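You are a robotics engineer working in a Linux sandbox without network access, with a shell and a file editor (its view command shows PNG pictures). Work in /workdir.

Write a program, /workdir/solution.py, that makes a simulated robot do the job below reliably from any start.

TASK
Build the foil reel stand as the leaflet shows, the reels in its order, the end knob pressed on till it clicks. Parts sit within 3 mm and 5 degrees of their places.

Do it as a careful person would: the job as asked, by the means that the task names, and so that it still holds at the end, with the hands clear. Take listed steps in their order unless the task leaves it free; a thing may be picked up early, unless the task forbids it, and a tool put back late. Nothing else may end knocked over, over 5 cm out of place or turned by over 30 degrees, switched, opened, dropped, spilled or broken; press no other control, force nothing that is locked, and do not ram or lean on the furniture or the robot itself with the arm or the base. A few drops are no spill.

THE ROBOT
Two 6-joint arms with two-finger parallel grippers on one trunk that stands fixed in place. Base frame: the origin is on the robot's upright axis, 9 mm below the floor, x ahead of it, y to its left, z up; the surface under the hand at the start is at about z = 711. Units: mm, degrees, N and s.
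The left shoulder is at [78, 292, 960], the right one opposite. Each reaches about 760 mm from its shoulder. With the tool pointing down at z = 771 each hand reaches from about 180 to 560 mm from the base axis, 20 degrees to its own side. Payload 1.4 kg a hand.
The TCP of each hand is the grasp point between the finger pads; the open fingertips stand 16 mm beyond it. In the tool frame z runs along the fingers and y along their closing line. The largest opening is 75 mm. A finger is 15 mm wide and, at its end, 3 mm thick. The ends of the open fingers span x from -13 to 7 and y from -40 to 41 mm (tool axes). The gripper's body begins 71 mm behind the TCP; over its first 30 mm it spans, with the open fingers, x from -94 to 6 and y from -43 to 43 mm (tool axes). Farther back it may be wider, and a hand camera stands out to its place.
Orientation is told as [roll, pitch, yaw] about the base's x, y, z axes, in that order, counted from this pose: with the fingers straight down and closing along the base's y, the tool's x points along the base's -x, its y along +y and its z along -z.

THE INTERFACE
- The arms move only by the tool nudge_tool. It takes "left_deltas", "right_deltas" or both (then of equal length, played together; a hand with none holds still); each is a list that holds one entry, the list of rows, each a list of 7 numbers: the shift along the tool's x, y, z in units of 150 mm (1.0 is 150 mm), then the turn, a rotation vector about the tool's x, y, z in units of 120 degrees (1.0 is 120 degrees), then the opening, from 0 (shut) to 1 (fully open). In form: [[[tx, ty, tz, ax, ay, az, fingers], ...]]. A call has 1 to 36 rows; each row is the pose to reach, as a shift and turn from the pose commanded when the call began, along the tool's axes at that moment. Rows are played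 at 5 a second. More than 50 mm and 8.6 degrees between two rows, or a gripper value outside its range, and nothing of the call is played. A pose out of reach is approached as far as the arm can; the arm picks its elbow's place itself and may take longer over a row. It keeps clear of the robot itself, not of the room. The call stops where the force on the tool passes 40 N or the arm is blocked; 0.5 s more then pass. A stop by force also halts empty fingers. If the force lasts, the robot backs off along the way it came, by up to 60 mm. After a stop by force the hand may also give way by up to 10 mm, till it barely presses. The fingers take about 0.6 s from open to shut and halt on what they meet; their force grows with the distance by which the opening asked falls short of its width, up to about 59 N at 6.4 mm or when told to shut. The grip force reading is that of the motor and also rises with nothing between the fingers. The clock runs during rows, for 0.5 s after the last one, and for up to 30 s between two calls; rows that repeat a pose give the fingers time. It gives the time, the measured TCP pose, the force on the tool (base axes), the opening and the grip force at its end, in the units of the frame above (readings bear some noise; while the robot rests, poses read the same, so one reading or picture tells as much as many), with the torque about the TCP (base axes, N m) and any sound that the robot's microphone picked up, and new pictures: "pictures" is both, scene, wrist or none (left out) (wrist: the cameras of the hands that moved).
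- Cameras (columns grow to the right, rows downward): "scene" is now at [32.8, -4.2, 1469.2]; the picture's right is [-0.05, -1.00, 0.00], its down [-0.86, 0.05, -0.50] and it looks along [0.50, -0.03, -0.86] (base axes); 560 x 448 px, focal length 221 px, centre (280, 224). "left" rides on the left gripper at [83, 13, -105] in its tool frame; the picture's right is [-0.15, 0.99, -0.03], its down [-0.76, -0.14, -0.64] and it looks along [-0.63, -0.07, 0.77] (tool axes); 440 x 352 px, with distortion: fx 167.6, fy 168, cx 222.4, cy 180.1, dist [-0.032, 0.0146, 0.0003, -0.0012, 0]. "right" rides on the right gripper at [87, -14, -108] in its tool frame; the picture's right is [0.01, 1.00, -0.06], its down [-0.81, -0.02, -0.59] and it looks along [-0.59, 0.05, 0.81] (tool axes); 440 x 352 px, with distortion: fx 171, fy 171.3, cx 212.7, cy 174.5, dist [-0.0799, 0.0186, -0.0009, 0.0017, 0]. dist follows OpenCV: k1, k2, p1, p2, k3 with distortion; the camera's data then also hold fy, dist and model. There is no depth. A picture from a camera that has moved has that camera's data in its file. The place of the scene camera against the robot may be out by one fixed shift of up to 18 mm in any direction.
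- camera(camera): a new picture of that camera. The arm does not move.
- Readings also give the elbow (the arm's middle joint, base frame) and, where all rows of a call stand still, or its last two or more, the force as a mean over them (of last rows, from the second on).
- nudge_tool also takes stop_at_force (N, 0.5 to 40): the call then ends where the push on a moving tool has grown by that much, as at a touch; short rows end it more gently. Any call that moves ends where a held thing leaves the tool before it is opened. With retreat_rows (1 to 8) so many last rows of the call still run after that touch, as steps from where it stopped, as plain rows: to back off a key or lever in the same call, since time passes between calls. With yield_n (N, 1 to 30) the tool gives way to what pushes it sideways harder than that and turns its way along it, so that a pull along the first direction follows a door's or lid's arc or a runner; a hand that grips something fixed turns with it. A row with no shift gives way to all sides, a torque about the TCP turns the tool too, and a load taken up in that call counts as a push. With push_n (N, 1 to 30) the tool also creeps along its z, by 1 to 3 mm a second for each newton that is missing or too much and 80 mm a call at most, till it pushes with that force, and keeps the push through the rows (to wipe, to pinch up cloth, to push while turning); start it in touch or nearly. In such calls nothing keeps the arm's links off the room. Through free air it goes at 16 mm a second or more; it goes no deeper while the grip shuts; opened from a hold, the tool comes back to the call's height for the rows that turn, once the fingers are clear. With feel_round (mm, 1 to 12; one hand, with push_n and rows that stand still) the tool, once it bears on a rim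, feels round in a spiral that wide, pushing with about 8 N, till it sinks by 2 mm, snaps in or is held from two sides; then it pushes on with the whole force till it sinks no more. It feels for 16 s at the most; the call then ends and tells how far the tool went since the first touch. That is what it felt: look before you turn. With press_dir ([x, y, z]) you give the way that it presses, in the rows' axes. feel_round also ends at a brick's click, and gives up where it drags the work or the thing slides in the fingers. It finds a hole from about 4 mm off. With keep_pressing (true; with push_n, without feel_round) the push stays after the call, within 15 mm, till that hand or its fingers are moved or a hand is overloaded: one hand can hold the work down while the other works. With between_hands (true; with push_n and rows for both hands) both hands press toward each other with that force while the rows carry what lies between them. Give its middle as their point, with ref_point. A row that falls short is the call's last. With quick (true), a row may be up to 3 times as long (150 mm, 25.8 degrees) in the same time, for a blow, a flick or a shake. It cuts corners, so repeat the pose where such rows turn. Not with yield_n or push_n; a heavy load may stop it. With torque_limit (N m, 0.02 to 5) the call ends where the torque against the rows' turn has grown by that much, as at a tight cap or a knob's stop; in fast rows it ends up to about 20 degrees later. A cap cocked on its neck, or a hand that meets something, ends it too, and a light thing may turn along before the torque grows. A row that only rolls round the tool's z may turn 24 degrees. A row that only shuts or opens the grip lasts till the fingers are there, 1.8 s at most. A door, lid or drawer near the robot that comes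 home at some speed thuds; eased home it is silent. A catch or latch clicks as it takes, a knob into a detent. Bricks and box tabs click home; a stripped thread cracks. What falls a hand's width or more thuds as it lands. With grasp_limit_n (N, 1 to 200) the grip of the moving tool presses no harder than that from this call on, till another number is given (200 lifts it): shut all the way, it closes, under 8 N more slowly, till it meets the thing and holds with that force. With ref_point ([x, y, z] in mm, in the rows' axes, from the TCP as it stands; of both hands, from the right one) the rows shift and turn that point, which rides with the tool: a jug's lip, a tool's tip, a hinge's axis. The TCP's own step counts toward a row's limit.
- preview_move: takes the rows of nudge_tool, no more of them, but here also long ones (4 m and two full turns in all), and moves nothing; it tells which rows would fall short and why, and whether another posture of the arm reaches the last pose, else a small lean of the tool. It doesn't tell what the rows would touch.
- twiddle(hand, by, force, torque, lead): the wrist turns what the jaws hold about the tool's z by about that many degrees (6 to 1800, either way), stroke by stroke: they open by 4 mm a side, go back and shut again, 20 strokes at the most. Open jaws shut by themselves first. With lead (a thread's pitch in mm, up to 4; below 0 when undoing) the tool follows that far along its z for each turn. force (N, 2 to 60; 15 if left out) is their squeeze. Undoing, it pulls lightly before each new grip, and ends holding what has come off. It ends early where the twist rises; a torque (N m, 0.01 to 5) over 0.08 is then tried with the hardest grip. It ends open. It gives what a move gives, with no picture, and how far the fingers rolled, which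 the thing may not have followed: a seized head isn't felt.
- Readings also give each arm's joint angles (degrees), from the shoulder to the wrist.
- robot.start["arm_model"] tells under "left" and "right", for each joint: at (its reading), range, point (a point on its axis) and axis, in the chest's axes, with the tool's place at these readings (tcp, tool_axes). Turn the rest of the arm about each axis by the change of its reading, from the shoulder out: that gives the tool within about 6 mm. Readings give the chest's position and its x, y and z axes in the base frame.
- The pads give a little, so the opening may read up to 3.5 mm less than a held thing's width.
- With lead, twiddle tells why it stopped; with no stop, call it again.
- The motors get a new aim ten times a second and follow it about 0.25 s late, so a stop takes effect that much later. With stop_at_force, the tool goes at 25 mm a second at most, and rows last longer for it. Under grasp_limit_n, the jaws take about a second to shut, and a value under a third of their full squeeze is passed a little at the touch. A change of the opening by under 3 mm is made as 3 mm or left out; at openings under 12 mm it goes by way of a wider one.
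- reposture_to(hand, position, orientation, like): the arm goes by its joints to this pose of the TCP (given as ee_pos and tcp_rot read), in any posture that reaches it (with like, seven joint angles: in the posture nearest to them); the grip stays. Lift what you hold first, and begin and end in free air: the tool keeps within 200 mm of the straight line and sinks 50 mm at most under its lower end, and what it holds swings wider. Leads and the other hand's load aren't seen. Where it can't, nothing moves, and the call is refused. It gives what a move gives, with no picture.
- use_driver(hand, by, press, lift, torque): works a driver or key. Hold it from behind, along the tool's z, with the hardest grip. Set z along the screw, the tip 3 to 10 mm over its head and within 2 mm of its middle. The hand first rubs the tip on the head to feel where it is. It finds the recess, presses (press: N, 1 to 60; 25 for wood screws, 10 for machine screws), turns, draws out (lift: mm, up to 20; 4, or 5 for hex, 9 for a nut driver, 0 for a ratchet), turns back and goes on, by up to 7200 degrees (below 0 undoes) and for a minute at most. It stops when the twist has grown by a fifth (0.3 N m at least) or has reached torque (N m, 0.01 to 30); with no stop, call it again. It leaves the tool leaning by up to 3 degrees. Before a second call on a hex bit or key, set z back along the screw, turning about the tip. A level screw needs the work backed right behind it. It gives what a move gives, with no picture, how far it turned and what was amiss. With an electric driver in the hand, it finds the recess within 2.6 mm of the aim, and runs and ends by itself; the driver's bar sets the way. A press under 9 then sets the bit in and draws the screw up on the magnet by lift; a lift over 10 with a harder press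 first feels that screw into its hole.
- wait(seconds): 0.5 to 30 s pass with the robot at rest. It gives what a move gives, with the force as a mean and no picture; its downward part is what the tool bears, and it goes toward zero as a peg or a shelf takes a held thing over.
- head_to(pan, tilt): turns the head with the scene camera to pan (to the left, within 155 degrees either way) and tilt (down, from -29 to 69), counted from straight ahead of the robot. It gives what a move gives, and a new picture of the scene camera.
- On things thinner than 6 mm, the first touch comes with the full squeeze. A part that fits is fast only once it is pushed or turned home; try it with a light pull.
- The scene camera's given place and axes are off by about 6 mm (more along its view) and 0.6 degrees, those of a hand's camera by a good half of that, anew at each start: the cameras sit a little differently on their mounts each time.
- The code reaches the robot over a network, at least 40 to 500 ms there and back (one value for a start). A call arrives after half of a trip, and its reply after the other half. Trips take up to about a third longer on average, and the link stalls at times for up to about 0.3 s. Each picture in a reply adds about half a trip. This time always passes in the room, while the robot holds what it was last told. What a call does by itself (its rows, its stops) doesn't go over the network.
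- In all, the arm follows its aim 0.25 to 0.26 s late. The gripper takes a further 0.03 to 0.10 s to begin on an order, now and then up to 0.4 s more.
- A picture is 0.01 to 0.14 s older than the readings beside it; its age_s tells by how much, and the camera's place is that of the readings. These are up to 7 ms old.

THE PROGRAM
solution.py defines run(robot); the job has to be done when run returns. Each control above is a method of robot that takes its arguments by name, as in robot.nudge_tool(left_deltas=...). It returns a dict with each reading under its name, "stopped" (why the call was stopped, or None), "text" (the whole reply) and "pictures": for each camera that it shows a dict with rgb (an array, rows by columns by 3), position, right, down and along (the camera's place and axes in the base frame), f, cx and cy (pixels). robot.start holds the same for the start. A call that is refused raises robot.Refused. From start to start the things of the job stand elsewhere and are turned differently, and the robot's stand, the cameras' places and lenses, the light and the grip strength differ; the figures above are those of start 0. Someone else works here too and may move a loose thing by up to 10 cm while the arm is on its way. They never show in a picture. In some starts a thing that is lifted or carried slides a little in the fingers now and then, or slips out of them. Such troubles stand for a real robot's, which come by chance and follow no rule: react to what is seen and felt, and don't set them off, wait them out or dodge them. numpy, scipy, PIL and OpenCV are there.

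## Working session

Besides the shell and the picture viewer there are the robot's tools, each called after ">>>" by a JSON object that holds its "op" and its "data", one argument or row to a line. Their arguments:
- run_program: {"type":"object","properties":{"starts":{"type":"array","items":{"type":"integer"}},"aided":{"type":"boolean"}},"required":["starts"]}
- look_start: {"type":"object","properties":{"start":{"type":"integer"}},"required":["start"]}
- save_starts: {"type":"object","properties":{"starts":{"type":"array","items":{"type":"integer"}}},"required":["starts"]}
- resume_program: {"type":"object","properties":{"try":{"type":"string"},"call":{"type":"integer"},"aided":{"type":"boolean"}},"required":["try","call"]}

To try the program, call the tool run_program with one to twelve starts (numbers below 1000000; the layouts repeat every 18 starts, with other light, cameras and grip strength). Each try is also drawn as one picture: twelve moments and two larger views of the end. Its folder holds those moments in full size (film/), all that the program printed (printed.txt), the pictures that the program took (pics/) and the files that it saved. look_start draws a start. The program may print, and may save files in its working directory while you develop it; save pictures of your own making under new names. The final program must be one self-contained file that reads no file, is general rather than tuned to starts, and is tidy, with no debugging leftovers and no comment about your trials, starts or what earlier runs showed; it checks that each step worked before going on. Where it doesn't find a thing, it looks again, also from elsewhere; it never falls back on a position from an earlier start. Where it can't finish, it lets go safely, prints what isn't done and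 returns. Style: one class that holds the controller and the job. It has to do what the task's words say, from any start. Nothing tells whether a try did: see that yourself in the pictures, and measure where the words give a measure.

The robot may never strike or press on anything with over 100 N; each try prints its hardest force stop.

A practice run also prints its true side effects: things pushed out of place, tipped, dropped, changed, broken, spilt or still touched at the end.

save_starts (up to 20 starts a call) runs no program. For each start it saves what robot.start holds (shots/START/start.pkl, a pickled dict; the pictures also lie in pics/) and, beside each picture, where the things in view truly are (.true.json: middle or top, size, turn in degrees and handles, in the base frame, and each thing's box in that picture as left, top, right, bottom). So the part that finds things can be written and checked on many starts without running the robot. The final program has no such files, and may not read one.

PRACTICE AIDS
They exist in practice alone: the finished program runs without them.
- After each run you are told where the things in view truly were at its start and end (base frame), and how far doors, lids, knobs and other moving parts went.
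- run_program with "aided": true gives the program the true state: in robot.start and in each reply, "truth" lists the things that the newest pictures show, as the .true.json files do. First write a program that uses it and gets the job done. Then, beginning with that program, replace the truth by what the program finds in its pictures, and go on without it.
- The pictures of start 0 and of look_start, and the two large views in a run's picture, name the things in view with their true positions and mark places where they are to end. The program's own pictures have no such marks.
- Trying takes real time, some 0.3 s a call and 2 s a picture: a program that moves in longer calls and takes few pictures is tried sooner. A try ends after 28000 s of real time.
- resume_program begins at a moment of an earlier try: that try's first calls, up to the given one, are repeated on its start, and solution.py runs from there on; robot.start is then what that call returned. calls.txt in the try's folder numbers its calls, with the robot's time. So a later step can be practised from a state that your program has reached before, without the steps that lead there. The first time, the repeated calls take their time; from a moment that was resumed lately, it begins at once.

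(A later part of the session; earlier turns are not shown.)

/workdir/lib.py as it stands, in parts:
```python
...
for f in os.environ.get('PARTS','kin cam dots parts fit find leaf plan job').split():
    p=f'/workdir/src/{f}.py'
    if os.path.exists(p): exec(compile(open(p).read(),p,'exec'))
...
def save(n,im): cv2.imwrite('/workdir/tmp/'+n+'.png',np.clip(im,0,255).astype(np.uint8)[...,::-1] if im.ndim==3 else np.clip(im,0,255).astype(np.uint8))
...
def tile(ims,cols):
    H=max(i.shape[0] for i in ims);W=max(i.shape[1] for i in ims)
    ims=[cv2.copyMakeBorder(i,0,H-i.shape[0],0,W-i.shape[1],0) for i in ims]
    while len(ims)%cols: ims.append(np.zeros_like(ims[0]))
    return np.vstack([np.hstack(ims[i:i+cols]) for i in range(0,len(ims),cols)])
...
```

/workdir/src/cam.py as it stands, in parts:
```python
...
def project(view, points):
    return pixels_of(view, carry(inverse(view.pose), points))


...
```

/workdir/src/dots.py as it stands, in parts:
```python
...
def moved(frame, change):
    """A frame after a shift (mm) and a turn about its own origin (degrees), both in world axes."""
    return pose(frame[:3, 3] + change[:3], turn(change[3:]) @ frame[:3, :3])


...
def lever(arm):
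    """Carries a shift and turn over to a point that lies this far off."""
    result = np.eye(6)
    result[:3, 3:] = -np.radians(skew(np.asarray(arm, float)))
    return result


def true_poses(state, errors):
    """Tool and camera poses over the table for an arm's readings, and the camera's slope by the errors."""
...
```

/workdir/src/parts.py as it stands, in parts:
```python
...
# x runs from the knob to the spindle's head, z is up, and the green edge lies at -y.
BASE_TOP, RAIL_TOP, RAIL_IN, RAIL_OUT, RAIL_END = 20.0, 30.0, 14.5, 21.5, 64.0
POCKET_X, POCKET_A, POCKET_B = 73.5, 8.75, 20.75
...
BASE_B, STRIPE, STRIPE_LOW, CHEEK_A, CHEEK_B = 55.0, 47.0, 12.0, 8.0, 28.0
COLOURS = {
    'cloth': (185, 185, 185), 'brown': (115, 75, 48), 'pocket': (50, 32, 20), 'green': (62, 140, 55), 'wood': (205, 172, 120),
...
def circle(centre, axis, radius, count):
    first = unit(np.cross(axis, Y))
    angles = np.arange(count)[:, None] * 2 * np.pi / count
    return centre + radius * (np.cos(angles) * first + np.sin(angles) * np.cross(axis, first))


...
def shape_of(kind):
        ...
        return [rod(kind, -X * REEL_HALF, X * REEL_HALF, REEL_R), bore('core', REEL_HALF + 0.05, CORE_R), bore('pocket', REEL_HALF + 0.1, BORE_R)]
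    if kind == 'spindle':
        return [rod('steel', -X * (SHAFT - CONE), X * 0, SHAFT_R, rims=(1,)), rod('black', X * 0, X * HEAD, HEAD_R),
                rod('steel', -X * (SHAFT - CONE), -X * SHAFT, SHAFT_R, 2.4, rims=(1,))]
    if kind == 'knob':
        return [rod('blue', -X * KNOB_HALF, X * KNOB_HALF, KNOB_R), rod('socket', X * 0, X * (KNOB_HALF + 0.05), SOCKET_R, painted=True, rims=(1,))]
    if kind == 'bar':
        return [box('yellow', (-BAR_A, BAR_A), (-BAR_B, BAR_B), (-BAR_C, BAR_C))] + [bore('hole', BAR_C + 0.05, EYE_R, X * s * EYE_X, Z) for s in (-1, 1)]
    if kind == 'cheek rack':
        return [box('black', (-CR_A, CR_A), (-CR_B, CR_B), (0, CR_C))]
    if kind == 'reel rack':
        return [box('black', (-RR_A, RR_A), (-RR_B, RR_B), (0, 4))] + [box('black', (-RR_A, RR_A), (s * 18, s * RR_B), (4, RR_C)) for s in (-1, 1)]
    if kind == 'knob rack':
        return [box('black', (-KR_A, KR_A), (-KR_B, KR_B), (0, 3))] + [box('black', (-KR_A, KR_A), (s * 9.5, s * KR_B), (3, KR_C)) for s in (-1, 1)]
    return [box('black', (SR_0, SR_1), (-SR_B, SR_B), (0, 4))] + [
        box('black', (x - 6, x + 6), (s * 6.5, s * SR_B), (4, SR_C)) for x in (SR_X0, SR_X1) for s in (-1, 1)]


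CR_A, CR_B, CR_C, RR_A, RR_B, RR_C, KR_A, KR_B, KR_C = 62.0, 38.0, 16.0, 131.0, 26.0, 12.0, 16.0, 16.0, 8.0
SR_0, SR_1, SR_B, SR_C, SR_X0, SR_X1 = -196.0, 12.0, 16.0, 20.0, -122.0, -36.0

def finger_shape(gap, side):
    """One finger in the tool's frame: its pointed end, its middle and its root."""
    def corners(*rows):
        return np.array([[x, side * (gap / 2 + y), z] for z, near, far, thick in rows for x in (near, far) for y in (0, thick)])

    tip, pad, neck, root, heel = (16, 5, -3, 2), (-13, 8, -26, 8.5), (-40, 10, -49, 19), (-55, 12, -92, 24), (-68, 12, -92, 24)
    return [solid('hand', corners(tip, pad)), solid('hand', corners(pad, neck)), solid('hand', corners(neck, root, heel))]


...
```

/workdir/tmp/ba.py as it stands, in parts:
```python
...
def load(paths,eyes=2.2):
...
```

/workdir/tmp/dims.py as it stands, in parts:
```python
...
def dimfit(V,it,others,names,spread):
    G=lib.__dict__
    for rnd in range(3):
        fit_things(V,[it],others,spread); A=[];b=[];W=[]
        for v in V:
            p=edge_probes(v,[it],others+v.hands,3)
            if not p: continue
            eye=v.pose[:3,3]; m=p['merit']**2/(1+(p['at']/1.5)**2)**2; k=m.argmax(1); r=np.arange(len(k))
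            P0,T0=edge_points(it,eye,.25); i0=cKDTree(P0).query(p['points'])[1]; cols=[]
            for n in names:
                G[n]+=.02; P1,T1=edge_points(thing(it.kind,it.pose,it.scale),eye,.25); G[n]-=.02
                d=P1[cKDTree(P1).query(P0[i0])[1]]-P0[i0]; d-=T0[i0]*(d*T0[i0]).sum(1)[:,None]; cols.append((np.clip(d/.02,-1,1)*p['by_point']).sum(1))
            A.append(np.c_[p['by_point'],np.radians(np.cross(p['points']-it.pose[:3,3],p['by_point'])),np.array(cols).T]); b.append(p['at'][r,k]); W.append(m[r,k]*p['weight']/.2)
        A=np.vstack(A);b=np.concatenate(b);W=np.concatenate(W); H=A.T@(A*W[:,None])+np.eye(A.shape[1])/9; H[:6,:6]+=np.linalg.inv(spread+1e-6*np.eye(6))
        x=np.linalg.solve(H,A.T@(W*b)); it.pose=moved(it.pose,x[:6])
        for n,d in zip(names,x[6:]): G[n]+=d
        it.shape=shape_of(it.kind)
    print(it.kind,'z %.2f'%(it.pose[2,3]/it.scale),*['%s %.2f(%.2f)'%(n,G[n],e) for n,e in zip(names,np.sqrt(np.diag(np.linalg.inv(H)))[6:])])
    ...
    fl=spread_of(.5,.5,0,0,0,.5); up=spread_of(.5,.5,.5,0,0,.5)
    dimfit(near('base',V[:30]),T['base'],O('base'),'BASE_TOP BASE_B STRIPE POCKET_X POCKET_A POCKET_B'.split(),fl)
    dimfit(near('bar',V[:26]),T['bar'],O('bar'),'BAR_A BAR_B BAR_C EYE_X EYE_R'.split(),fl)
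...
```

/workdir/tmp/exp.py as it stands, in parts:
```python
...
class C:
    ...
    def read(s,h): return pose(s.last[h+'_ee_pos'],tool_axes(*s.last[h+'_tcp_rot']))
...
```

```bash
cd /workdir && cat solution.py tmp/ba.py; ls tmp runs shots; cat py mont.py
```

```text
from types import SimpleNamespace

import numpy as np
import cv2
from scipy.spatial import cKDTree
from scipy.spatial.transform import Rotation

SIDE = {'left': 1.0, 'right': -1.0}
X, Y, Z = np.eye(3)
DOWN = np.diag([-1.0, 1.0, -1.0])


def unit(v):
    return v / np.linalg.norm(v, axis=-1, keepdims=True)


def turn(vector):
    """Rotation matrix of a rotation vector in degrees."""
    return cv2.Rodrigues(np.radians(np.asarray(vector, float)))[0]


def turn_of(matrix):
    """Rotation vector, in degrees, of a rotation matrix."""
    return Rotation.from_matrix(matrix[:3, :3]).as_rotvec(degrees=True)


def pose(place=(0, 0, 0), axes=None):
    result = np.eye(4)
    result[:3, 3] = place
    if axes is not None:
        result[:3, :3] = axes
    return result


def inverse(frame):
    return pose(-frame[:3, :3].T @ frame[:3, 3], frame[:3, :3].T)


def carry(frame, points):
    return np.asarray(points, float) @ frame[:3, :3].T + frame[:3, 3]


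def tool_axes(roll, pitch, yaw):
    return turn(Z * yaw) @ turn(Y * pitch) @ turn(X * roll) @ DOWN


# The arm: six joints, the fixed third reading left out.
SHOULDER_Z = 960.0
WRIST_TO_TCP = np.array([44.0, 0.0, 166.3])
LOW = np.array([-148.0, -88, 2, -88, 2, -118])
HIGH = np.array([173.0, 118, 175, 88, 178, 118])


def chain(hand, q):
    """Joint points, joint axes and the tool's pose at the joint angles q."""
    side = SIDE[hand]
    axes = np.array([-side * Z, Y, Y, Y, side * X, side * Z])
    links = ([20.0, 0, 0], [0, 0, 264.0], [245.0, 0, 60], [0, 0, -74.0], [0.0, 0, 0], DOWN @ WRIST_TO_TCP)
    place, rot = np.array([60.0, 300 * side, SHOULDER_Z]), np.eye(3)
    points, directions = [], []
    for axis, link, angle in zip(axes, links, q - np.array([0, 0, 90, 90, 90, 0])):
        points.append(place)
        directions.append(rot @ axis)
        rot = rot @ turn(axis * angle)
        place = place + rot @ link
    return np.array(points), np.array(directions), pose(place, rot @ DOWN)


def forward(hand, q):
    return chain(hand, q)[2]


def jacobian(hand, q):
    """Shift of the TCP (mm) and turn of the tool (degrees) for each degree of each joint."""
    points, axes, tool = chain(hand, q)
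    return np.vstack([np.radians(np.cross(axes, tool[:3, 3] - points)).T, axes.T])


def joints_for(hand, tool):
    """Joint angles that give this tool pose, or None where the arm is too short."""
    side = SIDE[hand]
    wrist = tool[:3, 3] - tool[:3, :3] @ WRIST_TO_TCP - [60.0, 300 * side, SHOULDER_Z]
    azimuth = np.degrees(np.arctan2(wrist[1], wrist[0]))
    m = turn(-Z * azimuth) @ tool[:3, :3] @ DOWN
    pitch, lean, roll = np.arctan2(m[0, 2], m[2, 2]), -np.arcsin(np.clip(m[1, 2], -1, 1)), np.arctan2(m[1, 0], m[1, 1])
    out, up = np.hypot(wrist[0], wrist[1]) - 20 + 74 * np.sin(pitch), wrist[2] + 74 * np.cos(pitch)
    span, upper, fore = np.hypot(out, up), 264.0, np.hypot(245, 60)
    if not 30 < span < upper + fore:
        return None
    shoulder = np.arctan2(out, up) - np.arccos((span ** 2 + upper ** 2 - fore ** 2) / (2 * span * upper))
    elbow = np.arccos((span ** 2 - upper ** 2 - fore ** 2) / (2 * upper * fore)) + np.arctan2(60, 245)
    rest = [shoulder, elbow, pitch + np.pi - shoulder - elbow, np.pi / 2 + side * lean, side * roll]
    return np.r_[-side * azimuth, np.degrees(rest)]

import pickle,time
np.set_printoptions(precision=2,suppress=True,linewidth=160)
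class C:
    def __init__(s,robot):
        s.r=robot; s.last=robot.start; s.log=[s.last]
        s.cmd={h:s.read(h) for h in SIDE}
        s.g={'left':1.,'right':1.}
    def read(s,h): return pose(s.last[h+'_ee_pos'],tool_axes(*s.last[h+'_tcp_rot']))
    def q(s,h): return np.delete(s.last[h+'_joint angles'],2)
    def rep(s,h,p,o):
        s.last=s.r.reposture_to(hand=h,position=p,orientation=o); s.cmd[h]=pose(p,tool_axes(*o)); s.note(h)
    def note(s,h):
        s.last['cmd']=dict(s.cmd); s.last['h']=h; s.log.append(s.last)
        print(len(s.log)-1,h,s.cmd[h][:3,3],s.read(h)[:3,3]-s.cmd[h][:3,3],s.q(h)-joints_for(h,s.cmd[h]),s.last['stopped'],s.last[h+'_force'])
    def play(s,h,Ts,pics='none',**k):
        I=inverse(s.cmd[h]); rows=[[*((I@T)[:3,3]/150),*(turn_of(I@T)/120),s.g[h]] for T in Ts]
        s.last=s.r.nudge_tool(**{h+'_deltas':[rows]},pictures=pics,**k); s.cmd[h]=Ts[-1]; s.note(h)
    def move(s,h,p,o,g=None,pics='none',**k):
        T=pose(p,tool_axes(*o)); T0=s.cmd[h]
        if g is not None: s.g[h]=g
        d=T[:3,3]-T0[:3,3]; rv=turn_of(inverse(T0)@T)
        n=int(max(np.linalg.norm(d)/30,np.linalg.norm(rv)/7,1))+1
        Ts=[pose(T0[:3,3]+d*i/n,T0[:3,:3]@turn(rv*i/n)) for i in list(range(1,n+1))+[n,n]]
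        for t in Ts:
            q=joints_for(h,t)
            if q is None or (q<LOW+6).any() or (q>HIGH-6).any() or q[2]<30: print('SKIP',p,o,q); return
        s.play(h,Ts,pics,**k)
def both(c,Ts,pics):
    q0={h:joints_for(h,c.cmd[h]) for h in SIDE}; q1={h:joints_for(h,Ts[h]) for h in SIDE}
    n=int(max(np.abs(q1[h]-q0[h]).max() for h in SIDE)/7)+2
    while True:
        P={h:[forward(h,q0[h]+(q1[h]-q0[h])*i/n) for i in list(range(n+1))+[n,n]] for h in SIDE}
        if all(np.linalg.norm(turn_of(inverse(a)@b))<8.3 and np.linalg.norm(a[:3,3]-b[:3,3])<45 for h in SIDE for a,b in zip(P[h],P[h][1:])): break
        n+=1
    c.last=c.r.nudge_tool(pictures=pics,**{h+'_deltas':[[[*((inverse(c.cmd[h])@T)[:3,3]/150),*(turn_of(inverse(c.cmd[h])@T)/120),c.g[h]] for T in P[h][1:]]] for h in SIDE})
    c.cmd=dict(Ts); c.last['cmd']=dict(Ts); c.log.append(c.last)
def run(robot):
    c=C(robot)
    park={h:pose((250,450*s,1000),tool_axes(0,-10,20*s)) for h,s in SIDE.items()}
    both(c,park,'scene')
    rng=np.random.default_rng(int(robot.start['pictures']['left']['f']*10))
    for i in range(4):
        Ts={}
        for h,s in SIDE.items():
            while True:
                T=pose((rng.uniform(300,490),s*rng.uniform(120,300),rng.uniform(880,930)),tool_axes(rng.uniform(-25,25),rng.uniform(-30,20),-s*rng.uniform(-30,110)))
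                q=joints_for(h,T)
                if q is not None and (q>LOW+8).all() and (q<HIGH-8).all() and q[2]>35: break
            Ts[h]=T; c.g[h]=1
        both(c,Ts,'wrist')
    if abs(robot.start['pictures']['scene']['f']-271.7)<.1:
        both(c,{'left':pose((400,200,900),tool_axes(0,0,0)),'right':pose((400,-200,900),tool_axes(0,-20,90))},'none')
        c.move('right',(420,-80,930),(0,-20,90))
        c.move('right',(420,-80,930),(0,-20,90))
        both(c,{'left':pose((380,50,800),tool_axes(0,0,0)),'right':pose((400,-50,900),tool_axes(0,-30,90))},'both')
        both(c,{'left':pose((380,50,800),tool_axes(0,0,0)),'right':pose((380,-0,850),tool_axes(0,-45,90))},'wrist')
        both(c,{'left':pose((380,50,800),tool_axes(0,0,0)),'right':pose((380,-50,1020),tool_axes(0,-45,90))},'wrist')
        both(c,{'left':pose((380,70,800),tool_axes(0,0,-80)),'right':pose((380,-90,990),tool_axes(0,-45,90))},'wrist')
        c.g['left']=0
        both(c,{'left':pose((380,70,800),tool_axes(0,0,-80)),'right':pose((380,-70,900),tool_axes(0,-45,90))},'wrist')
        both(c,{'left':pose((380,50,800),tool_axes(0,0,0)),'right':pose((380,-70,850),tool_axes(0,-45,90))},'none')
        both(c,{'left':pose((380,50,800),tool_axes(0,0,0)),'right':pose((385,40,820),tool_axes(0,-60,90))},'wrist')
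    pickle.dump(c.log,open('log.pkl','wb'))
from lib import *
def load(paths,eyes=2.2):
    L=sum([pickle.load(open(p+'/log.pkl','rb')) for p in paths],[])
    truth={}
    for d in L:
        for t in d.get('truth',[]): truth.setdefault(t['name'],t)
    H=703
    d=[d for d in L if 'scene' in d.get('pictures',{}) and d['time']>0][0]
    v=view_of(d['pictures']['scene']); v.pose[2,3]-=H; v.d=d
    v.spots=find_spots(v,900); marks=on_level(v.pose,v.spots)[:,:2]; v.match=SimpleNamespace(spots=np.arange(len(marks)),marks=np.arange(len(marks)))
    V=[]; E={h:[] for h in SIDE}
    for d in L:
      for h in SIDE:
        if h not in d.get('pictures',{}): continue
        w=view_of(d['pictures'][h]); w.pose[2,3]-=H; w.d=d
        w.spots=find_spots(w,380); m=match_spots(w,marks,70)
        if m is None or m.share<.6: print('none',m and (m.share,m.score)); continue
        w.pose=m.pose; w.spots=find_spots(w,380); w.match=match_spots(w,marks,8); w.pose=w.match.pose
        q=read_joints(h,d); c=d.get('cmd'); qc=joints_for(h,c[h]) if c else q
        w.state=SimpleNamespace(hand=h,q=q,load=0,slack=np.clip(((q if qc is None else qc)-q)/.3,-1,1),eye=inverse(read_pose(h,d))@w.given); w.gap=d[h+'_finger_gap']
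        E[h].append(w.state.eye)
        V.append(w)
    for w in V: e=E[w.state.hand]; w.state.eye=moved(e[0],np.mean([change_to(e[0],x) for x in e],0))
    ERROR_SPREAD[24:27]=eyes
    marks,arms=survey_fit(v,V[:26],marks,H)
    for w in V[26:]: w.match=match_spots(w,marks,30); w.pose=w.match.pose
    print(paths,len(marks),truth['reel stand base']['foot_top_z'][0],change_to(v.given,v.pose))
    for h in SIDE: print('  ',arms[h][0][:6],arms[h][0][18:30])
    for w in [v]+V: w.d={k:x for k,x in w.d.items() if k!='pictures'}; w.rgb=w.rgb.astype(np.uint8)
    return v,V,marks,arms,truth
if __name__=='__main__':
    D={s:load([f'runs/005_start{s}']+(['runs/004_start17','runs/003_start17','runs/006_start17'] if s==17 else [])) for s in (0,1,3,5,12,17)}
    pickle.dump(D,open('tmp/ba.pkl','wb'))
runs:
002_start0
003_start17
004_start17
005_start0
005_start1
005_start12
005_start17
005_start3
005_start5
006_start17

shots:
0
1
10
11
12
13
14
15
16
17
2
3
4
5
6
7
8
9

tmp:
a.png
b.png
ba.pkl
ba.py
dims.py
exp.py
k.py
m0.png
m1.png
#!/bin/bash
cd /workdir; OPENBLAS_NUM_THREADS=1 PYTHONPATH=/workdir:$PYTHONPATH exec python3 "$@"
import sys,cv2,numpy as np,os
# mont.py out cols scale [rot] files...
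out,cols,sc=sys.argv[1],int(sys.argv[2]),float(sys.argv[3]); fs=sys.argv[4:]
ims=[]
for f in fs:
    crop=None
    if ':' in f: f,c=f.split(':'); crop=[int(a) for a in c.split(',')]
    im=cv2.imread(f)
    if crop: im=im[crop[1]:crop[3],crop[0]:crop[2]]
    if ('left' in f or 'right' in f) and not os.environ.get('NOROT'): im=im[::-1,::-1]
    im=cv2.resize(im,None,fx=sc,fy=sc,interpolation=cv2.INTER_CUBIC if sc>1 else cv2.INTER_AREA)
    cv2.putText(im,os.path.basename(f)[:-4],(4,14),0,.5,(0,255,255),1)
    ims.append(im)
H=max(i.shape[0] for i in ims);W=max(i.shape[1] for i in ims)
ims=[cv2.copyMakeBorder(i,0,H-i.shape[0],0,W-i.shape[1],0) for i in ims]
while len(ims)%cols: ims.append(np.zeros_like(ims[0]))
cv2.imwrite(out,np.vstack([np.hstack(ims[i:i+cols]) for i in range(0,len(ims),cols)]))
```

View /workdir/start0/pics/000_scene.png

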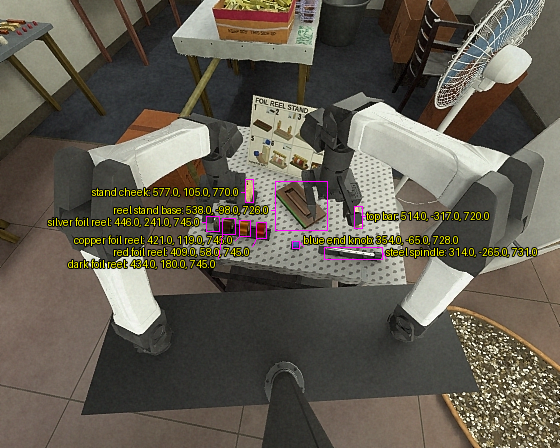

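```bash
cd /workdir && ls runs/005_start0/pics | head -40; cat shots/0/pics/*scene.true.json | python3 -c "
import json,sys
d=json.load(sys.stdin)
for t in (d if isinstance(d,list) else d.get('things',d)): print(t)"; python3 mont.py tmp/a.png 3 2 $(for s in 0 1 3 5 12 17; do echo $(ls runs/005_start$s/pics/*scene.png | tail -1):130,50,460,310; done)
```

```text
000_left.json
000_left.png
000_right.json
000_right.png
000_scene.json
000_scene.png
001_scene.json
001_scene.png
002_left.json
002_left.png
002_right.json
002_right.png
003_left.json
003_left.png
003_right.json
003_right.png
005_left.json
005_left.png
005_right.json
005_right.png
006_left.json
006_left.png
006_right.json
006_right.png
008_left.json
008_left.png
008_right.json
008_right.png
009_left.json
009_left.png
009_right.json
009_right.png
011_left.json
011_left.png
011_right.json
011_right.png
012_left.json
012_left.png
012_right.json
012_right.png
{'name': 'reel stand base', 'centre': [538.0, -98.0, 726.0], 'size': [207.0, 109.0, 30.0], 'yaw': -148.0, 'tilt': 0, 'foot_top_z': [711.0, 740.0], 'box': [275, 181, 327, 230]}
{'name': 'stand cheek', 'centre': [590.0, 173.0, 770.0], 'size': [16.0, 55.0, 111.0], 'yaw': -101.0, 'tilt': 0, 'foot_top_z': [715.0, 825.0]}
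{'name': 'stand cheek', 'centre': [577.0, 105.0, 770.0], 'size': [16.0, 55.0, 111.0], 'yaw': -101.0, 'tilt': 0, 'foot_top_z': [715.0, 825.0], 'box': [245, 179, 253, 202]}
{'name': 'copper foil reel', 'centre': [421.0, 119.0, 745.0], 'size': [55.0, 55.0, 30.0], 'yaw': -68.0, 'tilt': 90, 'foot_top_z': [717.0, 772.0], 'box': [239, 220, 250, 236]}
{'name': 'silver foil reel', 'centre': [446.0, 241.0, 745.0], 'size': [55.0, 55.0, 30.0], 'yaw': 78.0, 'tilt': 90, 'foot_top_z': [717.0, 772.0], 'box': [206, 216, 219, 231]}
{'name': 'red foil reel', 'centre': [409.0, 58.0, 745.0], 'size': [55.0, 55.0, 30.0], 'yaw': -70.0, 'tilt': 90, 'foot_top_z': [717.0, 772.0], 'box': [256, 222, 266, 238]}
{'name': 'dark foil reel', 'centre': [434.0, 180.0, 745.0], 'size': [55.0, 55.0, 30.0], 'yaw': -70.0, 'tilt': 90, 'foot_top_z': [717.0, 772.0], 'box': [222, 218, 235, 234]}
{'name': 'steel spindle', 'centre': [314.0, -265.0, 731.0], 'size': [26.0, 26.0, 201.0], 'yaw': 171.0, 'tilt': 90, 'foot_top_z': [719.0, 744.0], 'box': [324, 247, 382, 259]}
{'name': 'top bar', 'centre': [514.0, -317.0, 720.0], 'size': [182.0, 26.0, 18.0], 'yaw': -2.0, 'tilt': 0, 'foot_top_z': [711.0, 729.0], 'box': [354, 206, 362, 228]}
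{'name': 'blue end knob', 'centre': [354.0, -65.0, 728.0], 'size': [26.0, 26.0, 22.0], 'yaw': 79.0, 'tilt': 90, 'foot_top_z': [715.0, 741.0], 'box': [292, 241, 299, 248]}
```

```bash
cd /workdir && python3 mont.py tmp/a.png 3 2 $(for s in 0 1 3 5 12 17; do echo runs/005_start$s/pics/001_scene.png:130,50,460,310; done)
```

```text
(no output)
```

View /workdir/tmp/a.png

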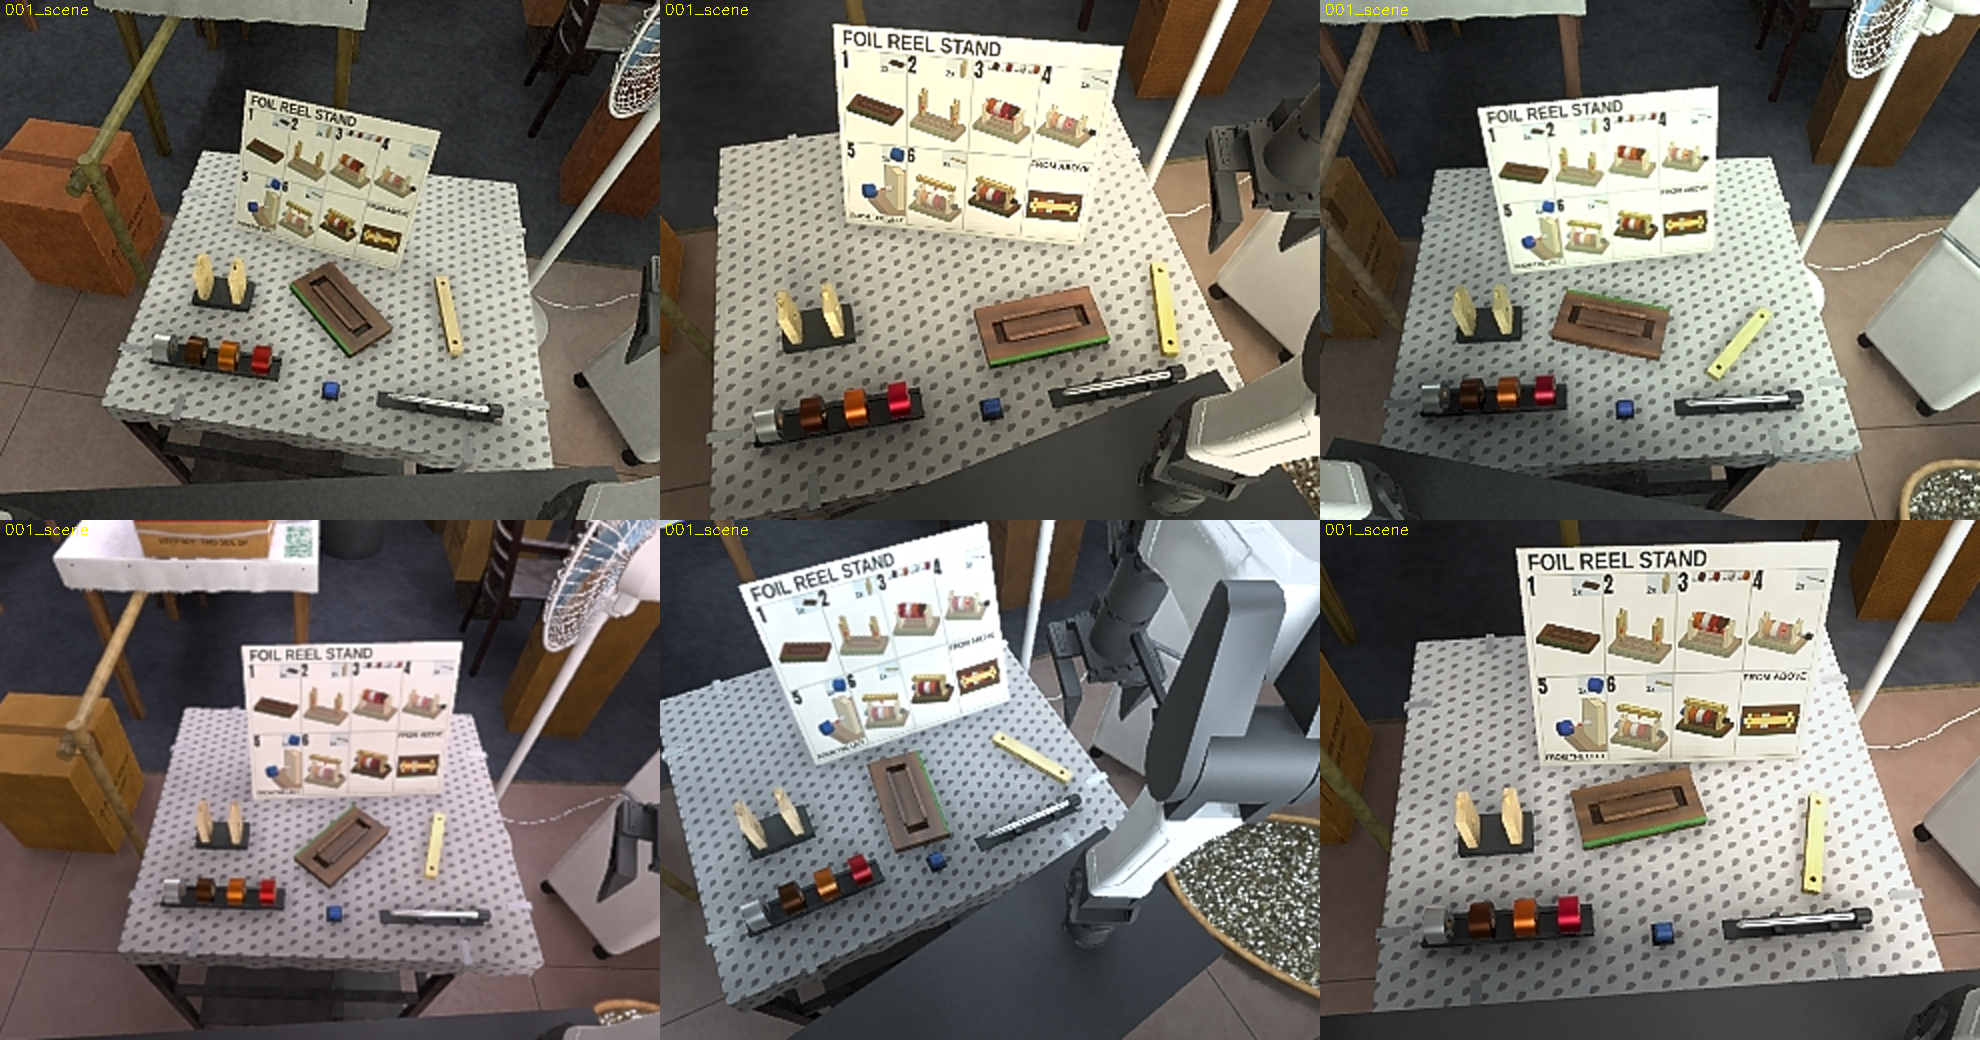

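```bash
cd /workdir && cat > src/kin.py <<'EOF'
from types import SimpleNamespace

import cv2
import numpy as np
from scipy.spatial import ConvexHull, cKDTree
from scipy.spatial.transform import Rotation

SIDE = {'left': 1.0, 'right': -1.0}
X, Y, Z = np.eye(3)
DOWN = np.diag([-1.0, 1.0, -1.0])
norm, inverse = np.linalg.norm, np.linalg.inv


# Geometry. Poses are 4 x 4 matrices; most of these functions also take stacks of their arguments.
def unit(v):
    return v / np.maximum(norm(v, axis=-1, keepdims=True), 1e-12)


def skew(v):
    result = np.zeros(v.shape + (3,))
    result[..., 2, 1], result[..., 0, 2], result[..., 1, 0] = v[..., 0], v[..., 1], v[..., 2]
    return result - np.swapaxes(result, -1, -2)


def turn(vector):
    """Rotation matrix of a rotation vector in degrees."""
    vector = np.radians(np.asarray(vector, float))
    angle, cross = norm(vector, axis=-1)[..., None, None], skew(unit(vector))
    return np.eye(3) + np.sin(angle) * cross + (1 - np.cos(angle)) * cross @ cross


def turn_of(matrix):
    """Rotation vector, in degrees, of a rotation matrix or a pose."""
    return Rotation.from_matrix(matrix[..., :3, :3]).as_rotvec(degrees=True)


def pose(place=(0, 0, 0), axes=np.eye(3)):
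    result = np.zeros(np.broadcast_shapes(np.shape(place)[:-1], axes.shape[:-2]) + (4, 4))
    result[..., :3, :3], result[..., :3, 3], result[..., 3, 3] = axes, place, 1
    return result


def turned(axis, angles):
    return pose(axes=turn(np.multiply.outer(angles, axis)))


def carry(frame, points):
    points = np.asarray(points, float)
    place = frame[..., :3, 3]
    return points @ np.swapaxes(frame[..., :3, :3], -1, -2) + (place if points.ndim == 1 else place[..., None, :])


def moved(frame, change):
    """A frame after a shift (mm) and a turn about its own origin (degrees), both in world axes."""
    return pose(frame[..., :3, 3] + change[..., :3], turn(change[..., 3:]) @ frame[..., :3, :3])


def change_to(frame, goal):
    return np.concatenate([goal[..., :3, 3] - frame[..., :3, 3], turn_of(goal @ inverse(frame))], -1)


def lever(arm):
    """Carries a shift and turn over to a point that lies this far off."""
    result = np.eye(6)
    result[:3, 3:] = -np.radians(skew(np.asarray(arm, float)))
    return result


def tool_axes(roll, pitch, yaw):
    return turn(Z * yaw) @ turn(Y * pitch) @ turn(X * roll) @ DOWN


# The arm: six joints, the fixed third reading left out.
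SHOULDER_Z = 960.0
WRIST_TO_TCP = np.array([44.0, 0.0, 166.3])
LOW = np.array([-148.0, -88, 16, -88, 2, -118])
HIGH = np.array([173.0, 118, 175, 88, 178, 118])


def chain(hand, q):
    """Joint points, joint axes and the tool's pose at the joint angles q."""
    side = SIDE[hand]
    axes = np.array([-side * Z, Y, Y, Y, side * X, side * Z])
    links = ([20.0, 0, 0], [0, 0, 264.0], [245.0, 0, 60], [0, 0, -74.0], [0.0, 0, 0], DOWN @ WRIST_TO_TCP)
    turns = turn((q - np.array([0, 0, 90, 90, 90, 0]))[..., None] * axes)
    place, rot = np.zeros(q.shape[:-1] + (3,)) + [60, 300 * side, SHOULDER_Z], np.eye(3)
    points, directions = [], []
    for k, link in enumerate(links):
        rot = rot @ turns[..., k, :, :]
        points.append(place)
        directions.append(rot @ axes[k])
        place = place + rot @ link
    return np.stack(points, -2), np.stack(directions, -2), pose(place, rot @ DOWN)


def forward(hand, q):
    return chain(hand, q)[2]


def jacobian(hand, q):
    """Shift of the TCP (mm) and turn of the tool (degrees) for each degree of each joint."""
    points, axes, tool = chain(hand, q)
    return np.vstack([np.radians(np.cross(axes, tool[:3, 3] - points)).T, axes.T])


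def joints_for(hand, tool):
    """Joint angles that give this tool pose; where the arm is too short, the elbow's is out of its range."""
    side = SIDE[hand]
    x, y, z = np.moveaxis(carry(tool, -WRIST_TO_TCP) - [60.0, 300 * side, SHOULDER_Z], -1, 0)
    azimuth, m = np.arctan2(y, x), tool[..., :3, :3] * np.diag(DOWN)
    cos, sin = np.cos(azimuth)[..., None], np.sin(azimuth)[..., None]
    ahead, aside = cos * m[..., 0, :] + sin * m[..., 1, :], cos * m[..., 1, :] - sin * m[..., 0, :]
    pitch, lean = np.arctan2(ahead[..., 2], m[..., 2, 2]), -np.arcsin(np.clip(aside[..., 2], -1, 1))
    out, up = np.hypot(x, y) - 20 + 74 * np.sin(pitch), z + 74 * np.cos(pitch)
    span, upper, fore = np.hypot(out, up), 264.0, np.hypot(245, 60)
    shoulder = np.arctan2(out, up) - np.arccos(np.clip((span ** 2 + upper ** 2 - fore ** 2) / (2 * span * upper), -1, 1))
    elbow = np.arccos(np.clip((span ** 2 - upper ** 2 - fore ** 2) / (2 * upper * fore), -1, 1)) + np.arctan2(60, 245)
    return np.degrees(np.stack([-side * azimuth, shoulder, elbow, pitch + np.pi - shoulder - elbow, np.pi / 2 + side * lean,
                                side * np.arctan2(aside[..., 0], aside[..., 1])], -1))
EOF
python3 - <<'EOF'
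import re
s=open('/workdir/src/dots.py').read()
for f in ('skew','moved','change_to','lever'):
    s=re.sub(r'def %s\(.*?\n\n\n'%f,'',s,flags=re.S,count=1)
s=s.replace('np.linalg.norm','norm').replace('np.linalg.inv','inverse')
open('/workdir/src/dots.py','w').write(s)
for f in ('parts','fit'):
    s=open(f'/workdir/src/{f}.py').read().replace('np.linalg.norm','norm').replace('np.linalg.inv','inverse')
    if f=='parts':
        a=s.index('BASE_TOP, RAIL_TOP'); b=s.index('COLOURS =')
        s=s[:a]+'''BASE_A, BASE_B, BASE_TOP, STRIPE, STRIPE_LOW = 105.0, 55.0, 20.0, 49.0, 12.0
RAIL_TOP, RAIL_IN, RAIL_OUT, RAIL_END = 30.0, 14.5, 21.5, 64.0
POCKET_X, POCKET_A, POCKET_B = 73.5, 8.8, 20.8
CHEEK_A, CHEEK_B, TENON, CHEEK_TOP, PEG_TOP, PEG_R, HOLE_Z, HOLE_R = 8.0, 28.0, 16.0, 78.0, 96.5, 4.0, 36.5, 6.8
REEL_R, REEL_HALF, CORE_R, BORE_R = 27.8, 15.0, 11.3, 7.5
SHAFT, SHAFT_R, HEAD, HEAD_R, CONE = 180.0, 6.0, 24.0, 13.0, 8.0
KNOB_HALF, KNOB_R, SOCKET_R = 11.0, 13.0, 6.3
BAR_A, BAR_B, BAR_C, EYE_R = 92.0, 13.0, 9.0, 5.0
'''+s[b:]
        s=s.replace('EYE_X','POCKET_X')
        a=s.index("    if kind == 'cheek rack'"); b=s.index('def finger_shape')
        s=s[:a]+'''    if kind == 'cheek rack':
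        return [box('black', (-60, 60), (-35, 35), (0, 20))]
    if kind == 'reel rack':
        return [box('black', (-131, 131), (-26, 26), (0, 4))] + [box('black', (-131, 131), (s * 18, s * 26), (4, 12.5)) for s in (-1, 1)]
    if kind == 'knob rack':
        return [box('black', (-16, 16), (-16.5, 16.5), (0, 3))] + [box('black', (-16, 16), (s * 9.5, s * 16.5), (3, 8.5)) for s in (-1, 1)]
    return [box('black', (-197, 12), (-16, 16), (0, 4))] + [
        box('black', (x - 6, x + 6), (s * 6.5, s * 16), (4, 21)) for x in (-117, -33) for s in (-1, 1)]


'''+s[b:]
    open(f'/workdir/src/{f}.py','w').write(s)
EOF
cat tmp/dims.py | head -40
cat > tmp/t.py <<'EOF'
from lib import *
q=np.random.default_rng(0).uniform(LOW+20,HIGH-40,(5,4,6)); print(np.abs(joints_for('left',forward('left',q))-q).max(-1))
D=pickle.load(open('tmp/ba.pkl','rb')); ims=[]
for s,(v,V,marks,arms,truth) in D.items():
  for h in SIDE:
    w=[w for w in V if w.state.hand==h and w.gap>70][2]
    tool,cam,_=true_poses(w.state,arms[h][0]); tool=w.pose@inverse(cam)@tool
    im=cv2.resize(w.rgb,None,fx=3,fy=3,interpolation=cv2.INTER_CUBIC); im=np.clip((im/255.)**.7*255,0,255).astype(np.uint8)
    for b in finger_shape(w.gap,1)+finger_shape(w.gap,-1):
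        for p in project(w,carry(tool,b.corners)): cv2.circle(im,tuple(((p+.5)*3).astype(int).tolist()),1,(255,0,0),-1)
    c=(project(w,carry(tool,Z*16))*3).astype(int)
    ims.append(im[max(c[1]-300,0):c[1]+40,c[0]-300:c[0]+300][::-1,::-1])
save('a',tile(ims,3))
EOF
./py tmp/t.py
```

```text
import lib
from lib import *
D=pickle.load(open('tmp/ba.pkl','rb'))
def setup(s):
    sc,V,marks,arms,truth=D[s]
    for w in V:
        w.rgb=w.rgb.astype(np.float32); w.tool=w.pose@inverse(moved(w.state.eye,arms[w.state.hand][0][24:30]))
        w.hands=[SimpleNamespace(kind='hand',pose=w.tool,scale=1,shape=hand_shape(max(w.gap,0)))]
    sc.hands=[]; sc.rgb=sc.rgb.astype(np.float32)
    H=truth['reel stand base']['foot_top_z'][0]; k=truth['reel stand base']['size'][0]/210
    g=moved(sc.given,np.r_[0,0,-H,0,0,0])
    def at(n,z):
        p=np.array(truth[n]['centre'])-[0,0,H]; p=on_level(sc.pose,carry(inverse(g),p),p[2]); p[2]=z; return p
    dy=change_to(g,sc.pose)[5]; ky=truth['stand cheek']['yaw']+dy; K=turn(Z*ky); T={}
    T['base']=thing('base',pose(at('reel stand base',0),turn(Z*(truth['reel stand base']['yaw']+dy))),k)
    T['bar']=thing('bar',pose(at('top bar',9*k),turn(Z*(truth['top bar']['yaw']+dy))),k)
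    p=at('stand cheek',16*k); T['c0']=thing('cheek',pose(p,K),k); T['c1']=thing('cheek',pose(p+K[:,0]*70*k,K),k); T['cr']=thing('cheek rack',pose((p+K[:,0]*35*k)*[1,1,0],K),k)
    for r in REELS: T[r]=thing(r,pose(at(r+' foil reel',34.5*k),K),k)
    T['rr']=thing('reel rack',pose((at('red foil reel',0)+at('silver foil reel',0))/2,K),k)
    T['knob']=thing('knob',pose(at('blue end knob',17*k),K),k); T['kr']=thing('knob rack',pose(at('blue end knob',0),K),k)
    p=at('steel spindle',21*k)+K[:,0]*82*k; T['spindle']=thing('spindle',pose(p,K),k); T['sr']=thing('spindle rack',pose(p*[1,1,0],K),k)
    return sc,V,T,k
def dimfit(V,it,others,names,spread):
    G=lib.__dict__
    for rnd in range(3):
        fit_things(V,[it],others,spread); A=[];b=[];W=[]
        for v in V:
            p=edge_probes(v,[it],others+v.hands,3)
            if not p: continue
            eye=v.pose[:3,3]; m=p['merit']**2/(1+(p['at']/1.5)**2)**2; k=m.argmax(1); r=np.arange(len(k))
            P0,T0=edge_points(it,eye,.25); i0=cKDTree(P0).query(p['points'])[1]; cols=[]
            for n in names:
                G[n]+=.02; P1,T1=edge_points(thing(it.kind,it.pose,it.scale),eye,.25); G[n]-=.02
                d=P1[cKDTree(P1).query(P0[i0])[1]]-P0[i0]; d-=T0[i0]*(d*T0[i0]).sum(1)[:,None]; cols.append((np.clip(d/.02,-1,1)*p['by_point']).sum(1))
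            A.append(np.c_[p['by_point'],np.radians(np.cross(p['points']-it.pose[:3,3],p['by_point'])),np.array(cols).T]); b.append(p['at'][r,k]); W.append(m[r,k]*p['weight']/.2)
        A=np.vstack(A);b=np.concatenate(b);W=np.concatenate(W); H=A.T@(A*W[:,None])+np.eye(A.shape[1])/9; H[:6,:6]+=np.linalg.inv(spread+1e-6*np.eye(6))
        x=np.linalg.solve(H,A.T@(W*b)); it.pose=moved(it.pose,x[:6])
        for n,d in zip(names,x[6:]): G[n]+=d
        it.shape=shape_of(it.kind)
    print(it.kind,'z %.2f'%(it.pose[2,3]/it.scale),*['%s %.2f(%.2f)'%(n,G[n],e) for n,e in zip(names,np.sqrt(np.diag(np.linalg.inv(H)))[6:])])
[[180.     0.   180.   360.  ]
 [  0.     0.     0.     0.  ]
 [  0.   218.91 300.88   0.  ]
 [  0.     0.     0.     0.  ]
 [  0.     0.     0.     0.  ]]
```

View /workdir/tmp/a.png

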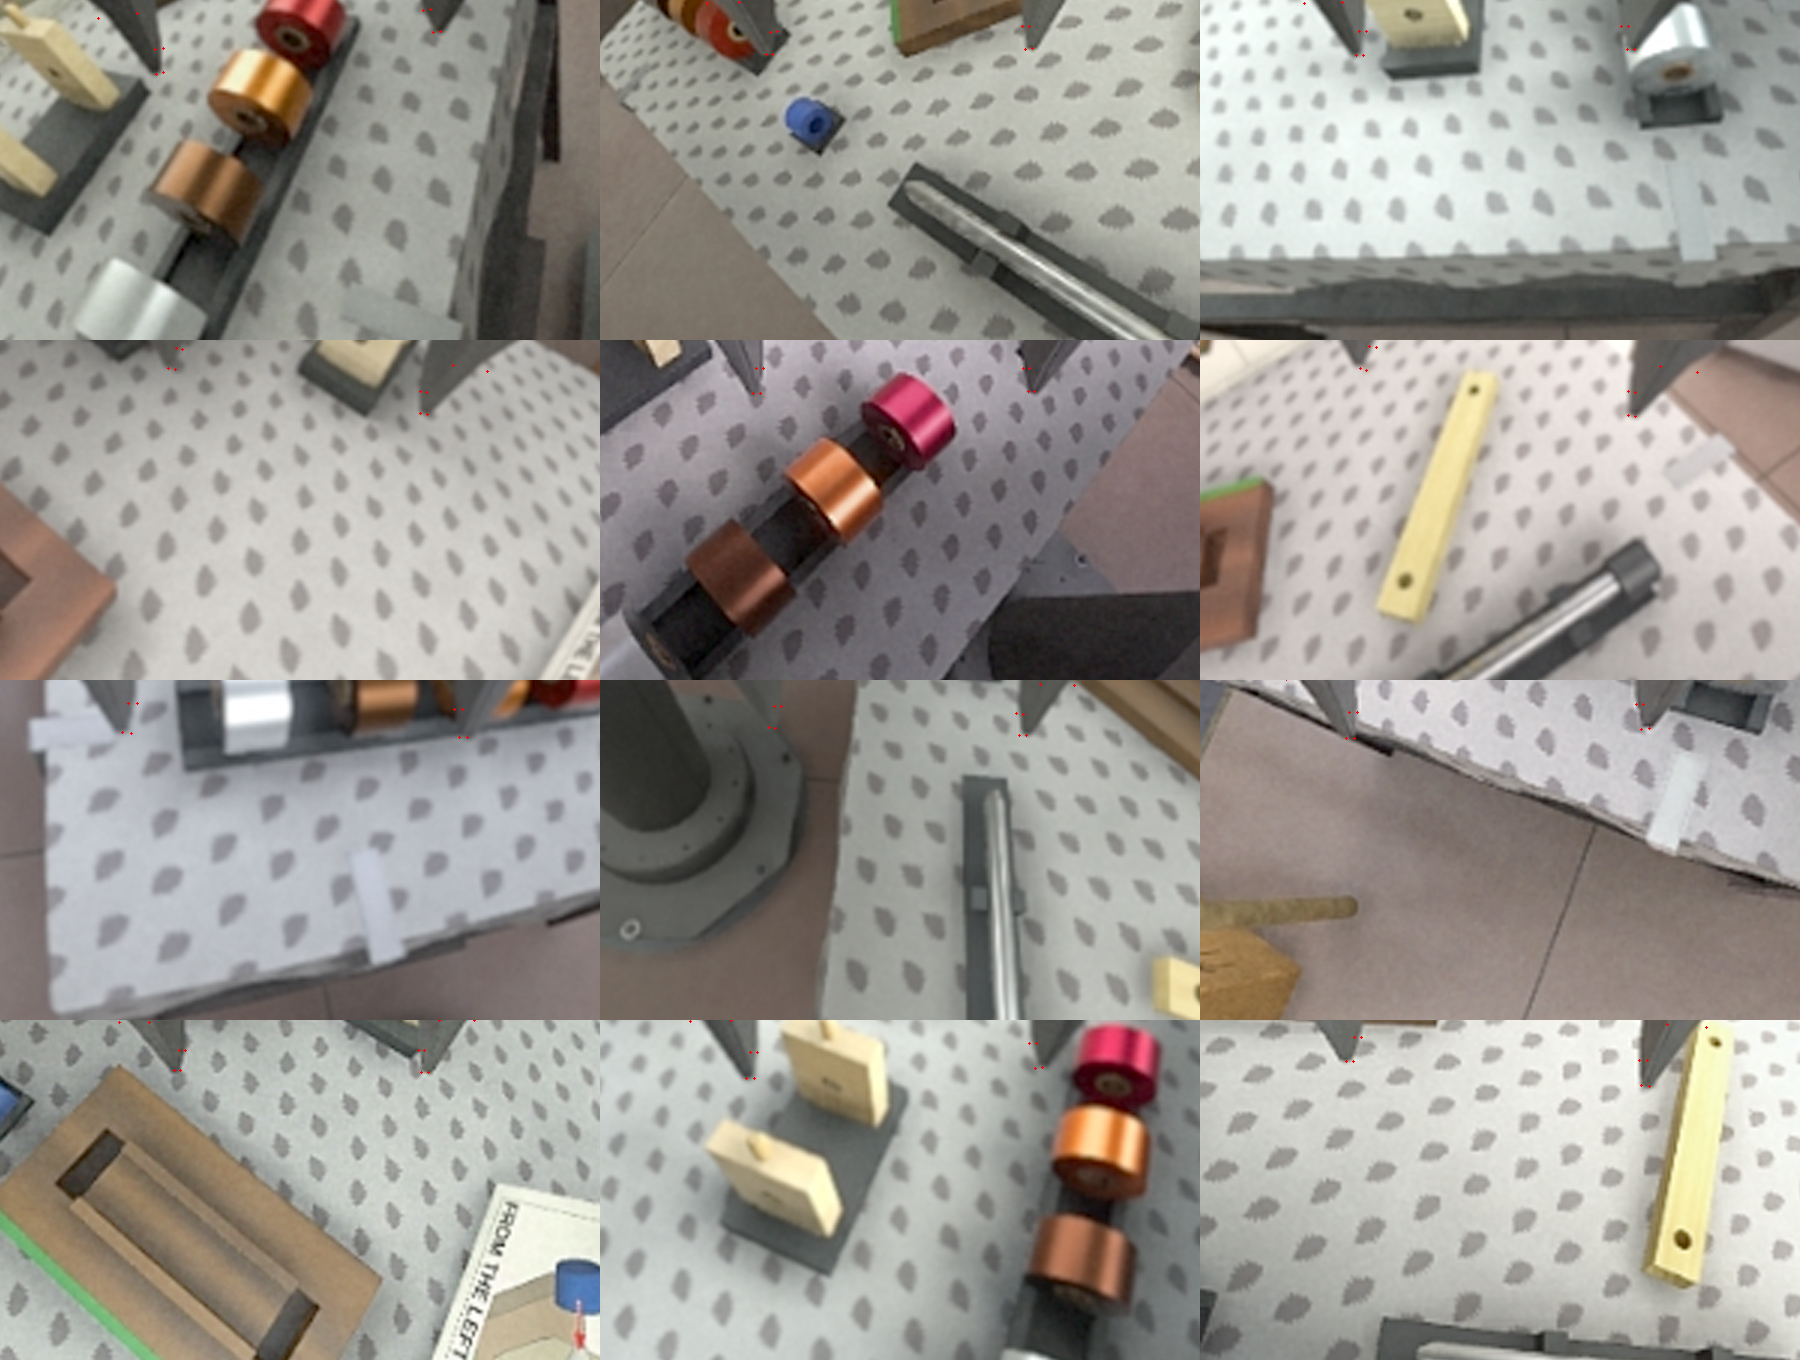

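```bash
cd /workdir && cat > tmp/t.py <<'EOF'
from lib import *
D=pickle.load(open('tmp/ba.pkl','rb')); ims=[]
for s,(v,V,marks,arms,truth) in list(D.items())[:3]:
  for h in SIDE:
    print([round(w.gap,1) for w in V if w.state.hand==h])
    W=[w for w in V if w.state.hand==h and w.gap>70]; w=W[0]
    tool,cam,_=true_poses(w.state,arms[h][0]); tool=w.pose@inverse(cam)@tool
    im=cv2.resize(np.mean([w.rgb for w in W],0),None,fx=3,fy=3,interpolation=cv2.INTER_CUBIC); im=np.clip((np.maximum(im,0)/200.)**.8*255,0,255).astype(np.uint8)
    for b in finger_shape(w.gap,1)+finger_shape(w.gap,-1):
        for p in project(w,carry(tool,b.corners)): cv2.circle(im,tuple(((p+.5)*3).astype(int).tolist()),1,(255,0,0),-1)
    c=(project(w,carry(tool,Z*16))*3).astype(int)
    ims.append(im[max(c[1]-50,0):c[1]+330,c[0]-330:c[0]+330][::-1,::-1])
save('a',tile(ims,3))
EOF
./py tmp/t.py
```

```text
[75.1, 75.1, 38.1, 15.0, 0.0, 75.1, 37.1, 15.0, 0.0, 74.8, 37.7, 14.6, 0.0]
[75.1, 75.1, 38.1, 15.0, 0.0, 74.8, 37.7, 15.0, 0.0, 74.5, 37.4, 15.3, 0.0]
[75.1, 75.1, 38.1, 15.2, 0.0, 75.1, 38.1, 15.2, 0.0, 74.4, 37.4, 14.4, 0.0]
[75.1, 75.1, 38.1, 15.2, 0.0, 75.1, 38.1, 15.2, 0.0, 74.4, 37.4, 14.4, 0.0]
[75.0, 75.0, 38.0, 15.0, 0.0, 75.0, 37.0, 15.0, 0.0, 74.5, 37.5, 14.5, 0.0]
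[75.0, 75.0, 38.0, 15.0, 0.0, 75.0, 38.0, 15.0, 0.0, 74.8, 37.8, 14.8, 0.0]
```

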